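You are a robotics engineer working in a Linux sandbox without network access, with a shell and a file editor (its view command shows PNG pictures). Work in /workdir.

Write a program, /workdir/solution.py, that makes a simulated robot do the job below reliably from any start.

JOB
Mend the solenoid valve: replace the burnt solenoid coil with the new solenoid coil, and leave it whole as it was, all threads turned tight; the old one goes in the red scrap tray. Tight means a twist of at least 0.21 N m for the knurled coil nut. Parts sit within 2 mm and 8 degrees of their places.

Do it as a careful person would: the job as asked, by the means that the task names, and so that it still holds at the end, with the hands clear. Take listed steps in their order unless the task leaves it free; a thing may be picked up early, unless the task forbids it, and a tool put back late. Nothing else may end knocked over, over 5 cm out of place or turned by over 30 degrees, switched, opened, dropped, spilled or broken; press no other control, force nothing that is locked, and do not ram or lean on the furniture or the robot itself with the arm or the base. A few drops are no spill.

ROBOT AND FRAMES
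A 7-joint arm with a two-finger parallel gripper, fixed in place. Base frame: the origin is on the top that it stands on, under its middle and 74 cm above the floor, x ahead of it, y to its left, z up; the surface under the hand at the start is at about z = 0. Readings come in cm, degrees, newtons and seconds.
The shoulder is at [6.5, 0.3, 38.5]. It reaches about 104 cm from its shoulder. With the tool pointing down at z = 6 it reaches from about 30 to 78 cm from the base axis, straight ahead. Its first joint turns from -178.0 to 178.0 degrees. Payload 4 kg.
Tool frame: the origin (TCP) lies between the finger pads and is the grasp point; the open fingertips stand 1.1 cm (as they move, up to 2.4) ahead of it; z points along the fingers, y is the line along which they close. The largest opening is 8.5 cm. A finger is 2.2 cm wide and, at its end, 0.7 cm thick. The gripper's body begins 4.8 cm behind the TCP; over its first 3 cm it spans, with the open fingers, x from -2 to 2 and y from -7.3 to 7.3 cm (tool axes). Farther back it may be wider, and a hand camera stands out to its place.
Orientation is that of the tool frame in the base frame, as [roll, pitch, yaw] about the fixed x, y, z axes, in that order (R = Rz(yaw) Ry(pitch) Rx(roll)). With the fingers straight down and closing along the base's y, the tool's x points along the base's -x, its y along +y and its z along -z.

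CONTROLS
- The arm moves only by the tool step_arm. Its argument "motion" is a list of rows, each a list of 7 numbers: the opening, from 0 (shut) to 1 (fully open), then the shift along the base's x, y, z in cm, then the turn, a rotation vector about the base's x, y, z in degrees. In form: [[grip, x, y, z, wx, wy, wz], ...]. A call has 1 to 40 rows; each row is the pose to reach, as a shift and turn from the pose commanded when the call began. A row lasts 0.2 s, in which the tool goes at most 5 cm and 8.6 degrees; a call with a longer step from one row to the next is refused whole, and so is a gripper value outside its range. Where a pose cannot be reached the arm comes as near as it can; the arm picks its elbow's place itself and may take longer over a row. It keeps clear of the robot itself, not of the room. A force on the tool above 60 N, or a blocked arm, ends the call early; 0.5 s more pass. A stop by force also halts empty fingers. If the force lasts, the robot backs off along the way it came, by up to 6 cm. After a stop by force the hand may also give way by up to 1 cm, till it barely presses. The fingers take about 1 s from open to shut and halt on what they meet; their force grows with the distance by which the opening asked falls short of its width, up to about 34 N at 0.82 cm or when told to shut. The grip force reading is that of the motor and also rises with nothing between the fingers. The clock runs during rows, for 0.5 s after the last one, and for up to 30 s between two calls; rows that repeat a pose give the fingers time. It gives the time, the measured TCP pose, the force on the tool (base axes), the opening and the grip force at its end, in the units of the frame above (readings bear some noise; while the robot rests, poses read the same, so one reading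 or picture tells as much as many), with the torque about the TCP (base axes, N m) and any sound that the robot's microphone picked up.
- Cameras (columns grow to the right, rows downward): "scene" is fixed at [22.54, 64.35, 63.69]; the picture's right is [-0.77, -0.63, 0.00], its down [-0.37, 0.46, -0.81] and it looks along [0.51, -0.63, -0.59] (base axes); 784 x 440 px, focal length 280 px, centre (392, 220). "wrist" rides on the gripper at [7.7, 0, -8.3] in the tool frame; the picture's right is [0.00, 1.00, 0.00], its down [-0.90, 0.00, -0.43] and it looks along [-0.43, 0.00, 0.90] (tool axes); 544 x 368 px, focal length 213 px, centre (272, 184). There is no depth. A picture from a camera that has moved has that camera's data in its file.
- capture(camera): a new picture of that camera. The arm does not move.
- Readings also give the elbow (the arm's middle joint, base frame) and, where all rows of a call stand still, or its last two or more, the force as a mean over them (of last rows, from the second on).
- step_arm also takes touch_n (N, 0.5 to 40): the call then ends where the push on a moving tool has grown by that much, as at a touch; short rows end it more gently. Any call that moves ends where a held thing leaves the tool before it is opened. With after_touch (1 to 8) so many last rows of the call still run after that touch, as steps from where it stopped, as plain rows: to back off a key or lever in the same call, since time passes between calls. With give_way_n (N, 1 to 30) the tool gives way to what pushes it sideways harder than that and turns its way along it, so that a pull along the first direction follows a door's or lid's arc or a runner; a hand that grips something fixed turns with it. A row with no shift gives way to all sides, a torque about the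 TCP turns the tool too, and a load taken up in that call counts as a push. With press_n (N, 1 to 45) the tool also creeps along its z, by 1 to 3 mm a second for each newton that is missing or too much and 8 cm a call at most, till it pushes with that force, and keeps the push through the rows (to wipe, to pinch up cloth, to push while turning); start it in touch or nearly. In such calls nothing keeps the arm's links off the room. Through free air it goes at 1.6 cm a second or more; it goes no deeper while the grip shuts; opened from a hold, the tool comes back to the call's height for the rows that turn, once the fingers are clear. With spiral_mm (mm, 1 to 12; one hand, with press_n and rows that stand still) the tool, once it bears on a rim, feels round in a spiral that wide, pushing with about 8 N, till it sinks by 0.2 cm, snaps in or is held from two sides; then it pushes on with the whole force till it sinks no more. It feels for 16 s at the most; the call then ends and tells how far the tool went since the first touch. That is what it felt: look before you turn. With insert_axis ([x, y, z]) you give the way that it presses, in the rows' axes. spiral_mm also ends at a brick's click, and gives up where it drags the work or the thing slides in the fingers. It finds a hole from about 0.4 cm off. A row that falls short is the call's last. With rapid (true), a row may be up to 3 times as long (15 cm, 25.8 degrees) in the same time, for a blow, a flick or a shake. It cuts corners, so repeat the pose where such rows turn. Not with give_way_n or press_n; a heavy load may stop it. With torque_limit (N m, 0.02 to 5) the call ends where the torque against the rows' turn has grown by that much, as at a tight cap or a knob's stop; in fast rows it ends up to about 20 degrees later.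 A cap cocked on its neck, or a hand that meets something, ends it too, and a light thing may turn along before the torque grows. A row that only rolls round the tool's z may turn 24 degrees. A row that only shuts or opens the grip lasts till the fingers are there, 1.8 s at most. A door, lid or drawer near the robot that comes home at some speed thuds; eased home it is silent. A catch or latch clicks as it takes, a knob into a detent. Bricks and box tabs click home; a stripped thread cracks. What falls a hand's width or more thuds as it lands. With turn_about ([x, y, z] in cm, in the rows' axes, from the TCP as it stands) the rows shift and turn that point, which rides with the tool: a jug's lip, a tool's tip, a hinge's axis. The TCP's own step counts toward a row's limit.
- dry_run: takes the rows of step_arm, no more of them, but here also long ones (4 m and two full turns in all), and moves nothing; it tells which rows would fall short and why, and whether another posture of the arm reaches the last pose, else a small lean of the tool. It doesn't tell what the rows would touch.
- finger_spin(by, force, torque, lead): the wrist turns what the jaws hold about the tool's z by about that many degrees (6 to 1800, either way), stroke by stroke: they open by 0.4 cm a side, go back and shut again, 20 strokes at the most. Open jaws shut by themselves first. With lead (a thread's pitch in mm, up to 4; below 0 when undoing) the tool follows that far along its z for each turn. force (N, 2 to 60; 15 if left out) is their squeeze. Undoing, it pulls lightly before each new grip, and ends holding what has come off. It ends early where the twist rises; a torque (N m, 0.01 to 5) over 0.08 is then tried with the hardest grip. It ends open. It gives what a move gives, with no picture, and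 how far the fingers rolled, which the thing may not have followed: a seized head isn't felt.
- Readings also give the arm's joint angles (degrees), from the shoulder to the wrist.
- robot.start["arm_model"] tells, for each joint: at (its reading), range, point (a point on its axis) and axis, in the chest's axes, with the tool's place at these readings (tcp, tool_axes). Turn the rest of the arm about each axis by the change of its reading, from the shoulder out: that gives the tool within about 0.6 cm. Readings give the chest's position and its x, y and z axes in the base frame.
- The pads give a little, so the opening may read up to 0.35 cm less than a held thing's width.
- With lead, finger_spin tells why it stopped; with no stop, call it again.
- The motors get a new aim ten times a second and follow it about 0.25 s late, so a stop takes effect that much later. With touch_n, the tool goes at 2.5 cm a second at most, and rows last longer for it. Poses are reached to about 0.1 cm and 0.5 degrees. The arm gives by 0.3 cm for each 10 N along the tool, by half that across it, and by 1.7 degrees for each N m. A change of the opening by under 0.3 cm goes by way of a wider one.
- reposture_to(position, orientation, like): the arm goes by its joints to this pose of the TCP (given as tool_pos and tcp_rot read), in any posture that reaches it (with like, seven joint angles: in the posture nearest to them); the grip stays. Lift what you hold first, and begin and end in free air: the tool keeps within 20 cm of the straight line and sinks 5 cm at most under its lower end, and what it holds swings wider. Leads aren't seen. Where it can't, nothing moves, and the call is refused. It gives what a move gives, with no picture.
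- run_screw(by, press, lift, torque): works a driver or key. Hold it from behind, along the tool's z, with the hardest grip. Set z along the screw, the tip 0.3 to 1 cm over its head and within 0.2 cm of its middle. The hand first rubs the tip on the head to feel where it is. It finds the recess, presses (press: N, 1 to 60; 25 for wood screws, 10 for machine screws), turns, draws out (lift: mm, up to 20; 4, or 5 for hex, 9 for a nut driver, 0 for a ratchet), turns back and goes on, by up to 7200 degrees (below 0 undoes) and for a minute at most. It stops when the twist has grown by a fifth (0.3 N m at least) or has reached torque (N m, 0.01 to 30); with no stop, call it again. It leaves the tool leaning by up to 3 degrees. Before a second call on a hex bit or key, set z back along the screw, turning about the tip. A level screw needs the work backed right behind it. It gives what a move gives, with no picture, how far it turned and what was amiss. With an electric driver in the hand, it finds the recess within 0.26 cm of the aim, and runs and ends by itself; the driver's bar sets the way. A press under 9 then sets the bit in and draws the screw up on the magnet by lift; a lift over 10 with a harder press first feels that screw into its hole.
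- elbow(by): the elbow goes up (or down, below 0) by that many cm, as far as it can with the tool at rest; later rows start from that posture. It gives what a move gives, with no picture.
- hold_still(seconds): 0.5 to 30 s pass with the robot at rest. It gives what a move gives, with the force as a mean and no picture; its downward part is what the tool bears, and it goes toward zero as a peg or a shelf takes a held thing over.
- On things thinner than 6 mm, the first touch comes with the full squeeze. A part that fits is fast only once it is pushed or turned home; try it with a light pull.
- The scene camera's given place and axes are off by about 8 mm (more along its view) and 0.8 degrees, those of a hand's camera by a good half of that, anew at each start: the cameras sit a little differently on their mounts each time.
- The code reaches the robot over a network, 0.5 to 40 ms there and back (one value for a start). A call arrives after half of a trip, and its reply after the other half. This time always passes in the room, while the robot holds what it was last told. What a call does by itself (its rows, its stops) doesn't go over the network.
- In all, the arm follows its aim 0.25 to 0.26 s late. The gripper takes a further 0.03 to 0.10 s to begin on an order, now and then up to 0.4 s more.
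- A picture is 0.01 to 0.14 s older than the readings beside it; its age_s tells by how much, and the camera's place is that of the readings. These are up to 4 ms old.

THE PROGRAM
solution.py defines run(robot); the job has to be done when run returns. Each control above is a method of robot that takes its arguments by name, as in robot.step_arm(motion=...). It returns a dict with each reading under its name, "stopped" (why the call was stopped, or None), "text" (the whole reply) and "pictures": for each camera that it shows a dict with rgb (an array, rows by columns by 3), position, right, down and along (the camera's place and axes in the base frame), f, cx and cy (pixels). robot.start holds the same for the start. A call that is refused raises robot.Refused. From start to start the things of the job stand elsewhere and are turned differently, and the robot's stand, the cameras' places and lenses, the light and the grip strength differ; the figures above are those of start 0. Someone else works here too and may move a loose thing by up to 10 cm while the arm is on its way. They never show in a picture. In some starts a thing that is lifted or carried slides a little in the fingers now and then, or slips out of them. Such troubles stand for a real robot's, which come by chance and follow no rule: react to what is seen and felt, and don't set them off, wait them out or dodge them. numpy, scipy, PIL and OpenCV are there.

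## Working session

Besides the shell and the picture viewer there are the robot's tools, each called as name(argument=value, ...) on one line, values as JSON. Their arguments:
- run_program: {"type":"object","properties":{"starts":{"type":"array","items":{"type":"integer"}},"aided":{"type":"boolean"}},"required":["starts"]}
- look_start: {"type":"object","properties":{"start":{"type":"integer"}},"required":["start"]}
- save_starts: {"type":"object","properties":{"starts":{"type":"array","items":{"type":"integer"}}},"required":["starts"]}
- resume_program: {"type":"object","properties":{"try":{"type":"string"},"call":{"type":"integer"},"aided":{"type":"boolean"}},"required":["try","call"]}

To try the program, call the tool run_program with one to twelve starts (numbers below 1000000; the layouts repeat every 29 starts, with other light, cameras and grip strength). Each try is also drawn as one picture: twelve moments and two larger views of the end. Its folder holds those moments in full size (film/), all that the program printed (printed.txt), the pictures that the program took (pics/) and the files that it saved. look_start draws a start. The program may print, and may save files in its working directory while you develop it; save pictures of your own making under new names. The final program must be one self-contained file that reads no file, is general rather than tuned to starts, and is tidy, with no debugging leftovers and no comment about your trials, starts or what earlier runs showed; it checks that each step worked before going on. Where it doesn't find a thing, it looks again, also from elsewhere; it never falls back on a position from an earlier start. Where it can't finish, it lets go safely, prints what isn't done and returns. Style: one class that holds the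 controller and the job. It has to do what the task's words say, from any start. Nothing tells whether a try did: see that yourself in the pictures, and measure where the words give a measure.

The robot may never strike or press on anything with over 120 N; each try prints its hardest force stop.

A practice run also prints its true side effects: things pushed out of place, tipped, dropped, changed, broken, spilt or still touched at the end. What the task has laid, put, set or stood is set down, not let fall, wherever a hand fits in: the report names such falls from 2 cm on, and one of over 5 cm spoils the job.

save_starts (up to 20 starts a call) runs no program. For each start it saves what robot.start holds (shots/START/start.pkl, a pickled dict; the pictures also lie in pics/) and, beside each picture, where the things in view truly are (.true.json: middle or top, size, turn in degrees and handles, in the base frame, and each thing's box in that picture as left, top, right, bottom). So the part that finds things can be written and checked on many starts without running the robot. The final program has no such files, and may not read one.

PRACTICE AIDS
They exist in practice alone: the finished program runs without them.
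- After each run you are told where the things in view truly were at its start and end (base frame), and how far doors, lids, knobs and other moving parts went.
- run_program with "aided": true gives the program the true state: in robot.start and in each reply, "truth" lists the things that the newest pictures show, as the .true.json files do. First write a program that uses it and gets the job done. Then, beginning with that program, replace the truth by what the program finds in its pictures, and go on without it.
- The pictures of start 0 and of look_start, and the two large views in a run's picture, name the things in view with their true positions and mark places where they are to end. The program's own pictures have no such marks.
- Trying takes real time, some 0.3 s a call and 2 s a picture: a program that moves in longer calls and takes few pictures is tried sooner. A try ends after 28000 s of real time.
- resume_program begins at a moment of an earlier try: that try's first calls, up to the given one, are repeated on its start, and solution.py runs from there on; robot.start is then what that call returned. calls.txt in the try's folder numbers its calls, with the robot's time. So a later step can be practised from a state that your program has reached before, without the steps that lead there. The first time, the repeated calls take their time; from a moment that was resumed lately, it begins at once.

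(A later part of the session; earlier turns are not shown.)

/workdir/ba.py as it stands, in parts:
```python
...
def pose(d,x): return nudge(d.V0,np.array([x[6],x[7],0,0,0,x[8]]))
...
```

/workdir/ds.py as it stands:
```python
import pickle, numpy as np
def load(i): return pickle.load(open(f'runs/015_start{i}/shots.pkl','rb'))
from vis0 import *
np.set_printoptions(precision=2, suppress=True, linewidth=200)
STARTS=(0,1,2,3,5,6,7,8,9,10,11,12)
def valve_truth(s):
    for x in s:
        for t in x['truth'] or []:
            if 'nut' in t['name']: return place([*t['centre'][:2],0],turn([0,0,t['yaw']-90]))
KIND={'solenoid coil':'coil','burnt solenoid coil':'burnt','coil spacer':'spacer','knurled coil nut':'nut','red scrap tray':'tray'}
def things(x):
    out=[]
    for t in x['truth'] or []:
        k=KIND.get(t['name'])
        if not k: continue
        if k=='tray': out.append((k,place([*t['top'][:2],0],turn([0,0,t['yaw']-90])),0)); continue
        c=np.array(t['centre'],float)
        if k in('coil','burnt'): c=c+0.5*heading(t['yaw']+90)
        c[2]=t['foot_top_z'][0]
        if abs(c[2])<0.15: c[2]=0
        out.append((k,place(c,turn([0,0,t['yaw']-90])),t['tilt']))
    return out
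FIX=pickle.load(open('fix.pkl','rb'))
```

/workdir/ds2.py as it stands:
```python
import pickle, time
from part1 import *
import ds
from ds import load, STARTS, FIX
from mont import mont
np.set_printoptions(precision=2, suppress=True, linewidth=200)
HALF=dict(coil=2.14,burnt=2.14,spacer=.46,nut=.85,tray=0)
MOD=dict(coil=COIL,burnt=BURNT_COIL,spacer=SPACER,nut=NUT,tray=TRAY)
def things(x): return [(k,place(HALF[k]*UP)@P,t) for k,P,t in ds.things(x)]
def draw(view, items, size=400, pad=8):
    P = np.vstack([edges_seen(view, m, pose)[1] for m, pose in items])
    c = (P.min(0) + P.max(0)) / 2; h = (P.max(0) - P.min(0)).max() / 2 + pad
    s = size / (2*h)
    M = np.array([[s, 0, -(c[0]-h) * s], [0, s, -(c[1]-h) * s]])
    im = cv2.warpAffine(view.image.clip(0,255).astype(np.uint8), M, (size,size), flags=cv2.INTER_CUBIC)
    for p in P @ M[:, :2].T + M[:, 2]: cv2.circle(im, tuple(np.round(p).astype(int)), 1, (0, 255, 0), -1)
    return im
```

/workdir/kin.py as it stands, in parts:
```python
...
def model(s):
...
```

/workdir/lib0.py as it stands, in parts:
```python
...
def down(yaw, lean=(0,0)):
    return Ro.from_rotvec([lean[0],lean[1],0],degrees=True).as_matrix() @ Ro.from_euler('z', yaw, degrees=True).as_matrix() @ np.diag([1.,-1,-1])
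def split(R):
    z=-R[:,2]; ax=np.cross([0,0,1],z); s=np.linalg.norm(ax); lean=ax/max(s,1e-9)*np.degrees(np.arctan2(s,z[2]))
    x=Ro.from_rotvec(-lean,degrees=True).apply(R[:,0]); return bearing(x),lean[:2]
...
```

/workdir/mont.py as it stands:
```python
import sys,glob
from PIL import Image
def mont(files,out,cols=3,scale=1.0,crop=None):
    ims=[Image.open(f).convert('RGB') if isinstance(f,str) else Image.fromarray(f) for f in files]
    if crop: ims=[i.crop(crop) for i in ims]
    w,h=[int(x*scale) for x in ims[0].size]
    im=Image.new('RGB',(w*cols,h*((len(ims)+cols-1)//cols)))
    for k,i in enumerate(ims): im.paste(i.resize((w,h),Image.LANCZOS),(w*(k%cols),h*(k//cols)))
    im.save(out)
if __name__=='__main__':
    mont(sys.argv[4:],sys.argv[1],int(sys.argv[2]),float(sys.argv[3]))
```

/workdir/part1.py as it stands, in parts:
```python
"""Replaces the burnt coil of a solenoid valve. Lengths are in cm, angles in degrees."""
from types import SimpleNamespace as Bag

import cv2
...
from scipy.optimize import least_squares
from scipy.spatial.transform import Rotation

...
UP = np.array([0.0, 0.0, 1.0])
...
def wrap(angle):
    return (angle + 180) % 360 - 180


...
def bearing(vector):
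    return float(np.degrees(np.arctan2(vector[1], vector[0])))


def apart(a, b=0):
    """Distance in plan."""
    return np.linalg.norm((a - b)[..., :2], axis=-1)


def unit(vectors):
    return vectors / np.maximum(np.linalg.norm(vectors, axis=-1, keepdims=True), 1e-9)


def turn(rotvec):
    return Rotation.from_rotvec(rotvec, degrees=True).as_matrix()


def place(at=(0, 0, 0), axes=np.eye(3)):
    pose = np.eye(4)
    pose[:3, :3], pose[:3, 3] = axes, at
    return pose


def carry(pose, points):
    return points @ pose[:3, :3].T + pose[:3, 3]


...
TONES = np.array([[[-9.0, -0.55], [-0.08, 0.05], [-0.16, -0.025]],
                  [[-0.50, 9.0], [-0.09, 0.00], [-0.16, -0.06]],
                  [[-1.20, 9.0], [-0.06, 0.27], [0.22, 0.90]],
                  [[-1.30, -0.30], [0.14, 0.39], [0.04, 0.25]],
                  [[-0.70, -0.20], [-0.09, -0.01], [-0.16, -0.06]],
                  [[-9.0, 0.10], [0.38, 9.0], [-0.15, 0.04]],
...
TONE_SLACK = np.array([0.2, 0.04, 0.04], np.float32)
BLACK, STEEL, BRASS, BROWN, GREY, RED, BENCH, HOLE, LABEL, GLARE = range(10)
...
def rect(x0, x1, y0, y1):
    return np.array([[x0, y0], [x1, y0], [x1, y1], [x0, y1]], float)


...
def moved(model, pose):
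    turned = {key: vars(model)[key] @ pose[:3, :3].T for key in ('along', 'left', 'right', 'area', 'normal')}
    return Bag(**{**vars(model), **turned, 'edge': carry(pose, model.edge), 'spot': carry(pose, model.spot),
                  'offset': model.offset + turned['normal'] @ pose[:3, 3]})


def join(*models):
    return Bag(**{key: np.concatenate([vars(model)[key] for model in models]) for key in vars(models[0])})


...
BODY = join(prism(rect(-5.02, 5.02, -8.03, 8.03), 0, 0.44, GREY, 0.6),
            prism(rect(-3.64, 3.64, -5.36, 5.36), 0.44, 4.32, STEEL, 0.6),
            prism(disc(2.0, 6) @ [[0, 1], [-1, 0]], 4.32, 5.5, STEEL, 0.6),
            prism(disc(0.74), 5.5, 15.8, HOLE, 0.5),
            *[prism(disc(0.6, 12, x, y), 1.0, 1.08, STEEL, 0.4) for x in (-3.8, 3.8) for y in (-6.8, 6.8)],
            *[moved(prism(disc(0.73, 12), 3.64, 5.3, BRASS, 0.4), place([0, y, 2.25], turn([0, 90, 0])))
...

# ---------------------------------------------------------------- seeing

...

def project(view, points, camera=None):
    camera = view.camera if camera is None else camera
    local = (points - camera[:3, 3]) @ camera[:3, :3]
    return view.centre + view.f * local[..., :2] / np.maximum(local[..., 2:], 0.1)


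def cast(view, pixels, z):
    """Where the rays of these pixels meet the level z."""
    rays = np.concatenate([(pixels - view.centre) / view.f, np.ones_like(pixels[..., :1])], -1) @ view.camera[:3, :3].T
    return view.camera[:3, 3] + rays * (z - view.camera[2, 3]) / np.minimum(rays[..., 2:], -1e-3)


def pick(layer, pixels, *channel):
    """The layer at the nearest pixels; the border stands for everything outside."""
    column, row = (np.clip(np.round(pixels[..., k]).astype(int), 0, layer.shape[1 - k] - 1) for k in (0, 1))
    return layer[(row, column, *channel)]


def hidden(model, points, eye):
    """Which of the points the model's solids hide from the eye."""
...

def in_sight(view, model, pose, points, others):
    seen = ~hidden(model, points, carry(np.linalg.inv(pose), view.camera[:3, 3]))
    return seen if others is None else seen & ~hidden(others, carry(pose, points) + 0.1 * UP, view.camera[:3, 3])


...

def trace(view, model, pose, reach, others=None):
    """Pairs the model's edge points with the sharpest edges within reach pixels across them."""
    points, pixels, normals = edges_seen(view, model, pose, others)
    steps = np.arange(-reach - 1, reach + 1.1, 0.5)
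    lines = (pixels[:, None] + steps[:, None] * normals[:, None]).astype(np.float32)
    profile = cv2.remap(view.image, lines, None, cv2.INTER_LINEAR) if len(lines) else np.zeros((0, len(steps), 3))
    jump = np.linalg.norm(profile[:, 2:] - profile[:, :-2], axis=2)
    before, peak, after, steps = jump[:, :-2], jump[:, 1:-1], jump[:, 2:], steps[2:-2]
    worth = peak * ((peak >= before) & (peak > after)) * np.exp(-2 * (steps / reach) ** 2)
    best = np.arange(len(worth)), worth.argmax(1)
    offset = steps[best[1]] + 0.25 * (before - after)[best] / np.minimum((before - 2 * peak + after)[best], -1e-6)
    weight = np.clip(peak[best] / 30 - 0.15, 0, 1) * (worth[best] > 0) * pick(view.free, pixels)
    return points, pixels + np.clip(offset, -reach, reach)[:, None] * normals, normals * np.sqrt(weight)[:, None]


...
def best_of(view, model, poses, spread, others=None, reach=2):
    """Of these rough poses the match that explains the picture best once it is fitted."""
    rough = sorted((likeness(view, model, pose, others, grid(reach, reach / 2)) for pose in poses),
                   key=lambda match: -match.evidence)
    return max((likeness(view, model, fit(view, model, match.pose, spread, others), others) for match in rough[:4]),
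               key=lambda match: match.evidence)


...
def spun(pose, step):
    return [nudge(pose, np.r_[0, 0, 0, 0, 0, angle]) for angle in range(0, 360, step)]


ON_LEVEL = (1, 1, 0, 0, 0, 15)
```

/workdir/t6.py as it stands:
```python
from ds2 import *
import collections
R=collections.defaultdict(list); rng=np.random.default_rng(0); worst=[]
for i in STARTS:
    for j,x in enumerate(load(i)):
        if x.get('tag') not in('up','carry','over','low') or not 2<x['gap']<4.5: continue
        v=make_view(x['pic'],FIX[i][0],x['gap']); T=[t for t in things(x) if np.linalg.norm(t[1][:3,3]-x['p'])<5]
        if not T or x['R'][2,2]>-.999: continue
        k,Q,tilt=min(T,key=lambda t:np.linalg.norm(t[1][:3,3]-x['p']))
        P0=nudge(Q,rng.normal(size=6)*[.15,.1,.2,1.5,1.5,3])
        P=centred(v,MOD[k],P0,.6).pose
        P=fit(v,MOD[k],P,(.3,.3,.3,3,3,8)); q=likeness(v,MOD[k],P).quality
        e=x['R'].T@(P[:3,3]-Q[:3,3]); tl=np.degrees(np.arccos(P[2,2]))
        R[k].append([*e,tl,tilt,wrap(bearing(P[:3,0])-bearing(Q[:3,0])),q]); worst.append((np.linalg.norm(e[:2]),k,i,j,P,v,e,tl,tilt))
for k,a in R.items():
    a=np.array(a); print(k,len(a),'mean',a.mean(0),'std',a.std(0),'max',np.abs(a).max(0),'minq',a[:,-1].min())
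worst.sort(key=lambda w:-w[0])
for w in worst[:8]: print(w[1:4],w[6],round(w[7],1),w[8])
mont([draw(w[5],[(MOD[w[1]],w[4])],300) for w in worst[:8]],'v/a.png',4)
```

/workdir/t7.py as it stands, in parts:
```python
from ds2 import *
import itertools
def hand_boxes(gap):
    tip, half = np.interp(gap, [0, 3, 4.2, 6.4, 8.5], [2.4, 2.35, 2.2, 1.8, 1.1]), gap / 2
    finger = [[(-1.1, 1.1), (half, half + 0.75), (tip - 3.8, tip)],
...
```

View /workdir/v/a.png

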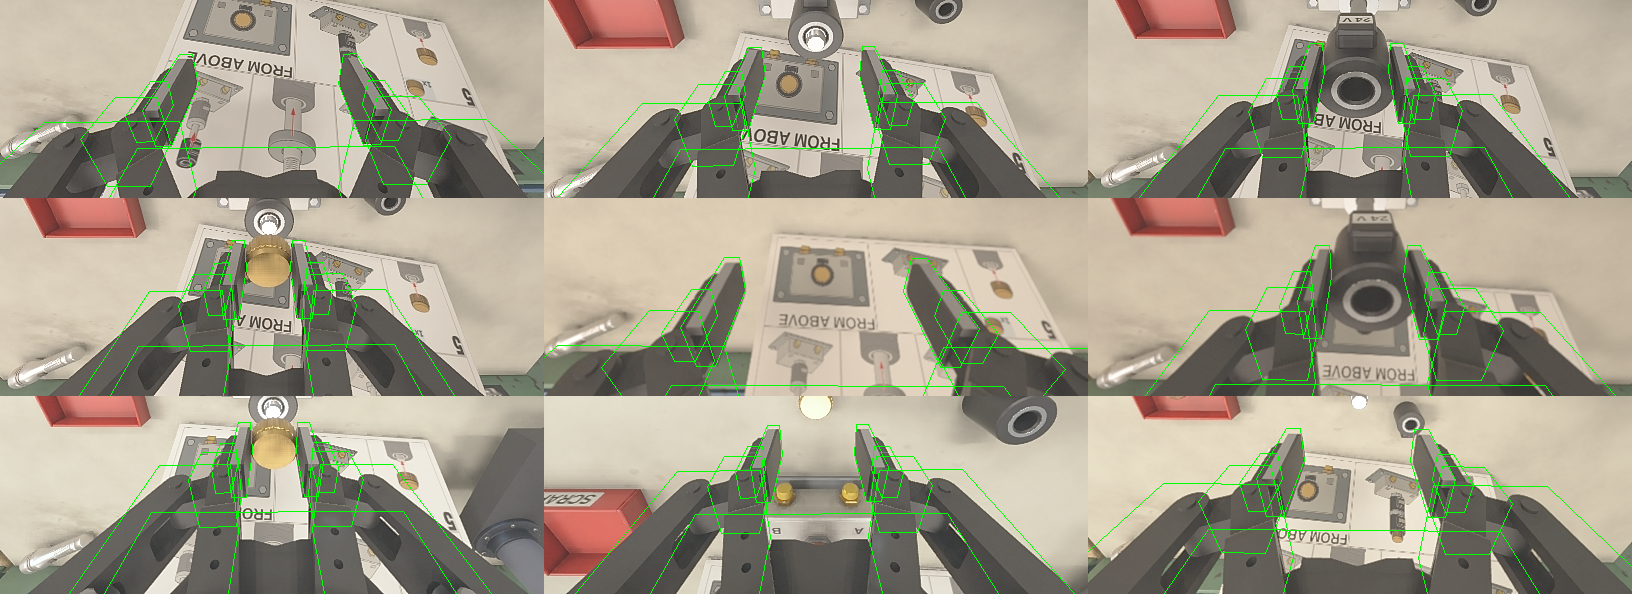

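```bash
cd /workdir; python - <<'E'
s=open('part1.py').read()
s=s.replace("from types import SimpleNamespace as Bag\n","import itertools\nfrom types import SimpleNamespace as Bag\n")
s=s.replace("from scipy.spatial.transform import Rotation","from scipy.spatial import cKDTree\nfrom scipy.spatial.transform import Rotation")
a=s.index('# ---------------------------------------------------------------- seeing'); b=s.index('def project')
s=s[:a]+'''# ---------------------------------------------------------------- the hand


def posed(position, azimuth, pitch=0):
    """A tool pose with a level closing axis: the camera towards azimuth, the fingers pitched that way from straight down."""
    return place(position, turn(azimuth * UP) @ turn([0, -pitch, 0]) @ np.diag([1.0, -1, -1]))


def swing_and_lean(tool):
    """The tool's azimuth, and the rotation vector that leans it away from straight down."""
    axis = np.cross(UP, -tool[:3, 2])
    lean = unit(axis) * np.degrees(np.arctan2(np.linalg.norm(axis), -tool[2, 2]))
    return bearing(turn(-lean) @ tool[:3, 0]), lean


def fingertip(gap):
    """How far the fingertips stand ahead of the TCP."""
    return np.interp(gap, [0, 3, 4.2, 6.4, 8.5], [2.4, 2.35, 2.2, 1.8, 1.1])


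def hand_boxes(gap):
    """The fingers and the palm as x, y and z ranges in the tool frame."""
    tip, half = fingertip(gap), gap / 2
    finger = [[(-1.1, 1.1), (half, half + 0.75), (tip - 3.8, tip)],
              [(-0.8, 0.8), (half + 0.7, half + 1.5), (tip - 3.8, tip - 1.8)],
              [(-1.4, 1.4), (half + 0.3, half + 2.0), (tip - 5.2, tip - 3.4)],
              [(-2.0, 2.0), (min(half + 0.3, 1.5 + half / 3), half + 3.1), (-7.8, tip - 5.0)]]
    return finger + [[x, (-y[1], -y[0]), z] for x, y, z in finger] + [[(-2, 2), (-3.8, 3.8), (-7.8, -4.8)]]


def hand_balls(gap):
    """The fingers, the body, the camera and the wrist as balls (x, y, z, radius) in the tool frame."""
    tip, half = fingertip(gap), gap / 2
    finger = [(x, half + 0.35, z, 0.5) for x in (-0.7, 0.7) for z in (1.8, tip - 1.6)]
    finger += [(0, half + 0.8, tip - 2.9, 1.0), (0, half + 1.0, tip - 4.6, 1.4), (0, half + 1.2, -5.8, 2.2)]
    body = [(0, 0, -8.8, 4), (0, 0, -13, 4.5), (0, 0, -20, 6), (0, 0, -28, 7), (4.5, 0, -10.5, 2.5), (7.7, 0, -9.5, 3)]
    return np.array(finger + [(x, -y, z, radius) for x, y, z, radius in finger] + body)


def in_reach(tool):
    wrist = carry(tool, np.array([0, 0, -31.0]))
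    stretch = np.hypot(apart(wrist) - 6.5, wrist[2] - 38.5)
    return apart(wrist) > 30 and stretch < 69 and abs(wrap(swing_and_lean(tool)[0] - bearing(wrist))) < 155


# ---------------------------------------------------------------- seeing


def make_view(picture, mount, tool, gap):
    """A wrist picture with its corrected camera, its gradients and how well each pixel suits each tone."""
    given = place(picture['position'], np.array([picture['right'], picture['down'], picture['along']]).T)
    image = cv2.GaussianBlur(np.asarray(picture['rgb'], np.float32), (0, 0), 0.6)
    view = Bag(given=given, camera=given @ mount, f=picture['f'], image=image,
               centre=np.array([picture['cx'], picture['cy']]) - 0.5,
               slope=np.dstack([cv2.Sobel(image, -1, *order, scale=1 / 8) for order in ((1, 0), (0, 1))]),
               free=np.zeros(image.shape[:2], np.float32))
    view.free[2:-2, 2:-2] = 1
    for box in hand_boxes(gap):
        corners = project(view, carry(tool, np.array(list(itertools.product(*box)))))
        cv2.fillConvexPoly(view.free, cv2.convexHull(np.round(corners).astype(np.int32)), 0)
    red, green, blue = np.moveaxis(np.log(image + 8), 2, 0)
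    shade = np.dstack([green, red - green, green - blue])
    rough = cv2.blur(np.abs(cv2.Laplacian(cv2.GaussianBlur(green, (0, 0), 1.5), -1)), (9, 9))
    plain = (view.free > 0) & (image[..., 1] > 70)
    shade -= np.median(shade[plain & (rough <= np.median(rough[plain]))], axis=0)
    beyond = [np.maximum(low - shade, shade - high) / TONE_SLACK for low, high in TONES.transpose(0, 2, 1)]
    view.tones = np.dstack([np.clip(1 - 2 * np.maximum.reduce(cv2.split(b)), -1, 1) * view.free for b in beyond])
    view.tones[..., BRASS] = view.tones[..., [BRASS, GLARE]].max(2)
    return view


'''+s[b:]
a=s.index('def in_sight'); b=s.index('def trace')
s=s[:a]+'''def unblocked(view, points, others):
    return np.ones(len(points)) if others is None else 1.0 - hidden(others, points + 0.1 * UP, view.camera[:3, 3])


def edges_seen(view, model, pose):
    """The edge points that the model turns to the camera, with their pixels and their normals in the picture."""
    eye = carry(np.linalg.inv(pose), view.camera[:3, 3])
    left, right = (((eye - model.edge) * face).sum(1) > 0 for face in (model.left, model.right))
    index = np.flatnonzero(np.where(model.smooth, left != right, left | right))
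    index = index[~hidden(model, (model.edge + 0.007 * (model.left + model.right))[index], eye)]
    pixels = project(view, carry(pose, model.edge[index]))
    tangents = unit(project(view, carry(pose, model.edge[index] + 0.01 * model.along[index])) - pixels)
    return model.edge[index], pixels, tangents @ [[0, 1], [-1, 0]]


def likeness(view, model, pose, others=None, shifts=np.zeros((1, 2))):
    """How the picture's colours and edges agree with the model, at the best of these shifts in the picture.

    quality is about 1 for a true match in full sight; evidence also grows with how much is explained.
    """
    eye = carry(np.linalg.inv(pose), view.camera[:3, 3])
    size = (unit(eye - model.spot) * model.area).sum(1)
    index = np.flatnonzero(size > 0)
    stride = len(index) // 900 + 1
    index = index[::stride]
    index = index[~hidden(model, model.spot[index] + 0.005 * unit(model.area[index]), eye)]
    spots, tone, size = carry(pose, model.spot[index]), model.tone[index], size[index] * stride
    weight = size / np.sqrt(np.bincount(tone, size))[tone]
    suits = pick(view.tones, project(view, spots) + shifts[:, None], tone) * unblocked(view, spots, others)
    colour = suits @ weight / max(weight.sum(), 1e-9)
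    points, pixels, normals = edges_seen(view, model, pose)
    pixels = pixels + shifts[:, None]
    slope, free = pick(view.slope, pixels), pick(view.free, pixels) * unblocked(view, carry(pose, points), others)
    across = np.linalg.norm(slope[..., :3] * normals[:, :1] + slope[..., 3:] * normals[:, 1:], axis=2)
    along = np.linalg.norm(slope[..., :3] * normals[:, 1:] - slope[..., 3:] * normals[:, :1], axis=2)
    crisp = (across - along) / (across + along + 5)
    quality = 0.4 * colour + (crisp * free).sum(1) / max(len(normals), 1)
    evidence = 4 * suits @ size + ((crisp - 0.2) * free).sum(1)
    best, middle = quality.argmax(), carry(pose, model.edge.mean(0))
    shift = cast(view, project(view, middle) + shifts[best], middle[2]) - middle if len(shifts) > 1 else 0 * UP
    return Bag(quality=quality[best], colour=colour[best], evidence=evidence[best], pose=place(shift) @ pose)


'''+s[b:]
s=s.replace("points, pixels, normals = edges_seen(view, model, pose, others)","points, pixels, normals = edges_seen(view, model, pose)")
s=s.replace("""(worth[best] > 0) * pick(view.free, pixels)
""","""(worth[best] > 0) * pick(view.free, pixels)
    weight *= unblocked(view, carry(pose, points), others)
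""")
s=s.replace("ON_LEVEL = (1, 1, 0, 0, 0, 15)\n","")
open('part1.py','w').write(s.rstrip()+'\n')
s=open('ds2.py').read()
s+='''
ON_LEVEL = (1, 1, 0, 0, 0, 15)
def mv(x,i): return make_view(x['pic'],FIX[i][0],place(x['p'],x['R']),x['gap'])
'''
open('ds2.py','w').write(s)
E
sed -i "s/make_view(x\['pic'\],FIX\[i\]\[0\],x\['gap'\])/mv(x,i)/" t6.py; python t6.py | head -4
cat > t8.py <<'E'
from ds2 import *
import collections
R=collections.defaultdict(list)
SE=dict(burnt=7.65,coil0=7.65,spacer=10.25,coil=12.85,nut=15.85)
for i in STARTS:
    V=FIX[i][1]; maps=[]
    for j,x in enumerate(load(i)):
        if x.get('tag') not in('stem','placed','over','end') or x['gap']<4.5 or apart(x['p'],V[:3,3])>1 or x['p'][2]>27: continue
        v=mv(x,i); T=sorted([t for t in things(x) if apart(t[1][:3,3],V[:3,3])<.5],key=lambda t:t[1][2,3])
        if any(abs(t[1][2,3]-s)>.3 for t,s in zip(T,(7.65,10.25,12.85,15.85))): continue
        def test(k,seat,below):
            others=join(moved(BODY,V),*[moved(MOD[t[0]],t[1]) for t in below])
            P=[place(z*UP)@V for z in np.arange(seat,18,1)]
            m=best_of(v,MOD[k],P,(.1,.1,.5,1,1,15),others)
            if k in('coil','burnt'): m=best_of(v,MOD[k],spun(m.pose,15),(.1,.1,.5,1,1,15),others)
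            return m
        if T:
            k,Q,_=T[-1]; m=test(k,(7.65,10.25,12.85,15.85)[len(T)-1],T[:-1]); R[k,len(T),'true'].append([m.quality,m.colour,m.pose[2,3]-Q[2,3],wrap(bearing(m.pose[:3,0])-bearing(Q[:3,0])) if k in('coil','burnt') else 0])
        if len(T)<4:
            for k in (('coil','burnt'),('spacer',),('coil',),('nut',))[len(T)]:
                m=test(k,(7.65,10.25,12.85,15.85)[len(T)],T); R[k,len(T)+1,'false'].append([m.quality,m.colour,0,0])
for k in sorted(R): a=np.array(R[k]); print(k,len(a),a.min(0),a.max(0))
E
time python t8.py
cat > t9.py <<'E'
from ds2 import *
ims=[]
xs,ys=np.arange(-20,111.),np.arange(-100,101.); cells=np.dstack([*np.meshgrid(xs,ys),np.zeros((len(ys),len(xs)))])
for i in STARTS:
    clear=np.zeros(cells.shape[:2],bool)
    for x in load(i)[:9]:
        v=mv(x,i); b=cv2.erode((v.tones[...,BENCH]>0).astype(np.uint8),np.ones((5,5)))
        clear|=pick(b,project(v,cells))>0
    im=np.dstack([clear*255]*3).astype(np.uint8)
    for t in load(i)[3]['truth']:
        if t['name']=='leaflet':
            P=carry(place(t['centre'],turn(t['yaw']*UP)),np.c_[rect(-21,21,-9.65,9.65),np.zeros(4)]); cv2.polylines(im,[(P[:,:2]+[20,100]).astype(np.int32)],True,(255,0,0))
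    ims.append(im)
mont(ims,'v/a.png',6,2)
E
python t9.py
```

```text
nut 46 mean [-0.04  0.    0.02  0.79  0.15 -0.19  0.62] std [0.07 0.06 0.07 0.42 0.36 3.2  0.04] max [ 0.16  0.12  0.19  2.47  1.   10.04  0.74] minq 0.5170082860606822
coil 81 mean [-0.01 -0.02 -0.02  0.53  0.3   0.06  0.89] std [0.05 0.05 0.05 0.36 0.6  1.67 0.06] max [ 0.17  0.13  0.22  2.16  3.   11.96  1.05] minq 0.7972538723983267
spacer 57 mean [-0.02 -0.01 -0.07  0.54  0.21 -0.28  0.83] std [0.04 0.06 0.04 0.29 0.41 4.56 0.04] max [0.13 0.12 0.15 1.29 1.   9.07 0.9 ] minq 0.7391830960712089
burnt 20 mean [ 0.02  0.01 -0.06  0.4   0.45 -0.16  0.8 ] std [0.05 0.06 0.04 0.22 0.5  1.63 0.05] max [0.1  0.1  0.14 0.86 1.   7.07 0.85] minq 0.6792840416337236
('burnt', 1, 'false') 12 [-0.07 -0.42  0.    0.  ] [ 0.01 -0.32  0.    0.  ]
('burnt', 1, 'true') 12 [   0.78    0.45   -0.01 -177.97] [0.84 0.61 0.15 0.06]
('coil', 1, 'false') 12 [-0.08 -0.3   0.    0.  ] [ 0.1  -0.18  0.    0.  ]
('coil', 1, 'true') 18 [ 0.76  0.6  -0.06 -0.32] [0.85 0.75 0.18 0.8 ]
('coil', 3, 'false') 26 [-0.21 -0.61  0.    0.  ] [ 0.03 -0.22  0.    0.  ]
('coil', 3, 'true') 21 [ 0.83  0.53 -0.   -2.6 ] [1.01 0.84 0.11 3.11]
('nut', 4, 'false') 21 [-0.24 -1.    0.    0.  ] [ 0.07 -0.94  0.    0.  ]
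('spacer', 2, 'false') 30 [ 0.37 -0.36  0.    0.  ] [0.54 0.17 0.   0.  ]
('spacer', 2, 'true') 26 [ 0.6   0.47 -0.15  0.  ] [0.73 0.6  0.68 0.  ]
real	0m38.528s
user	0m38.459s
sys	0m0.206s
```

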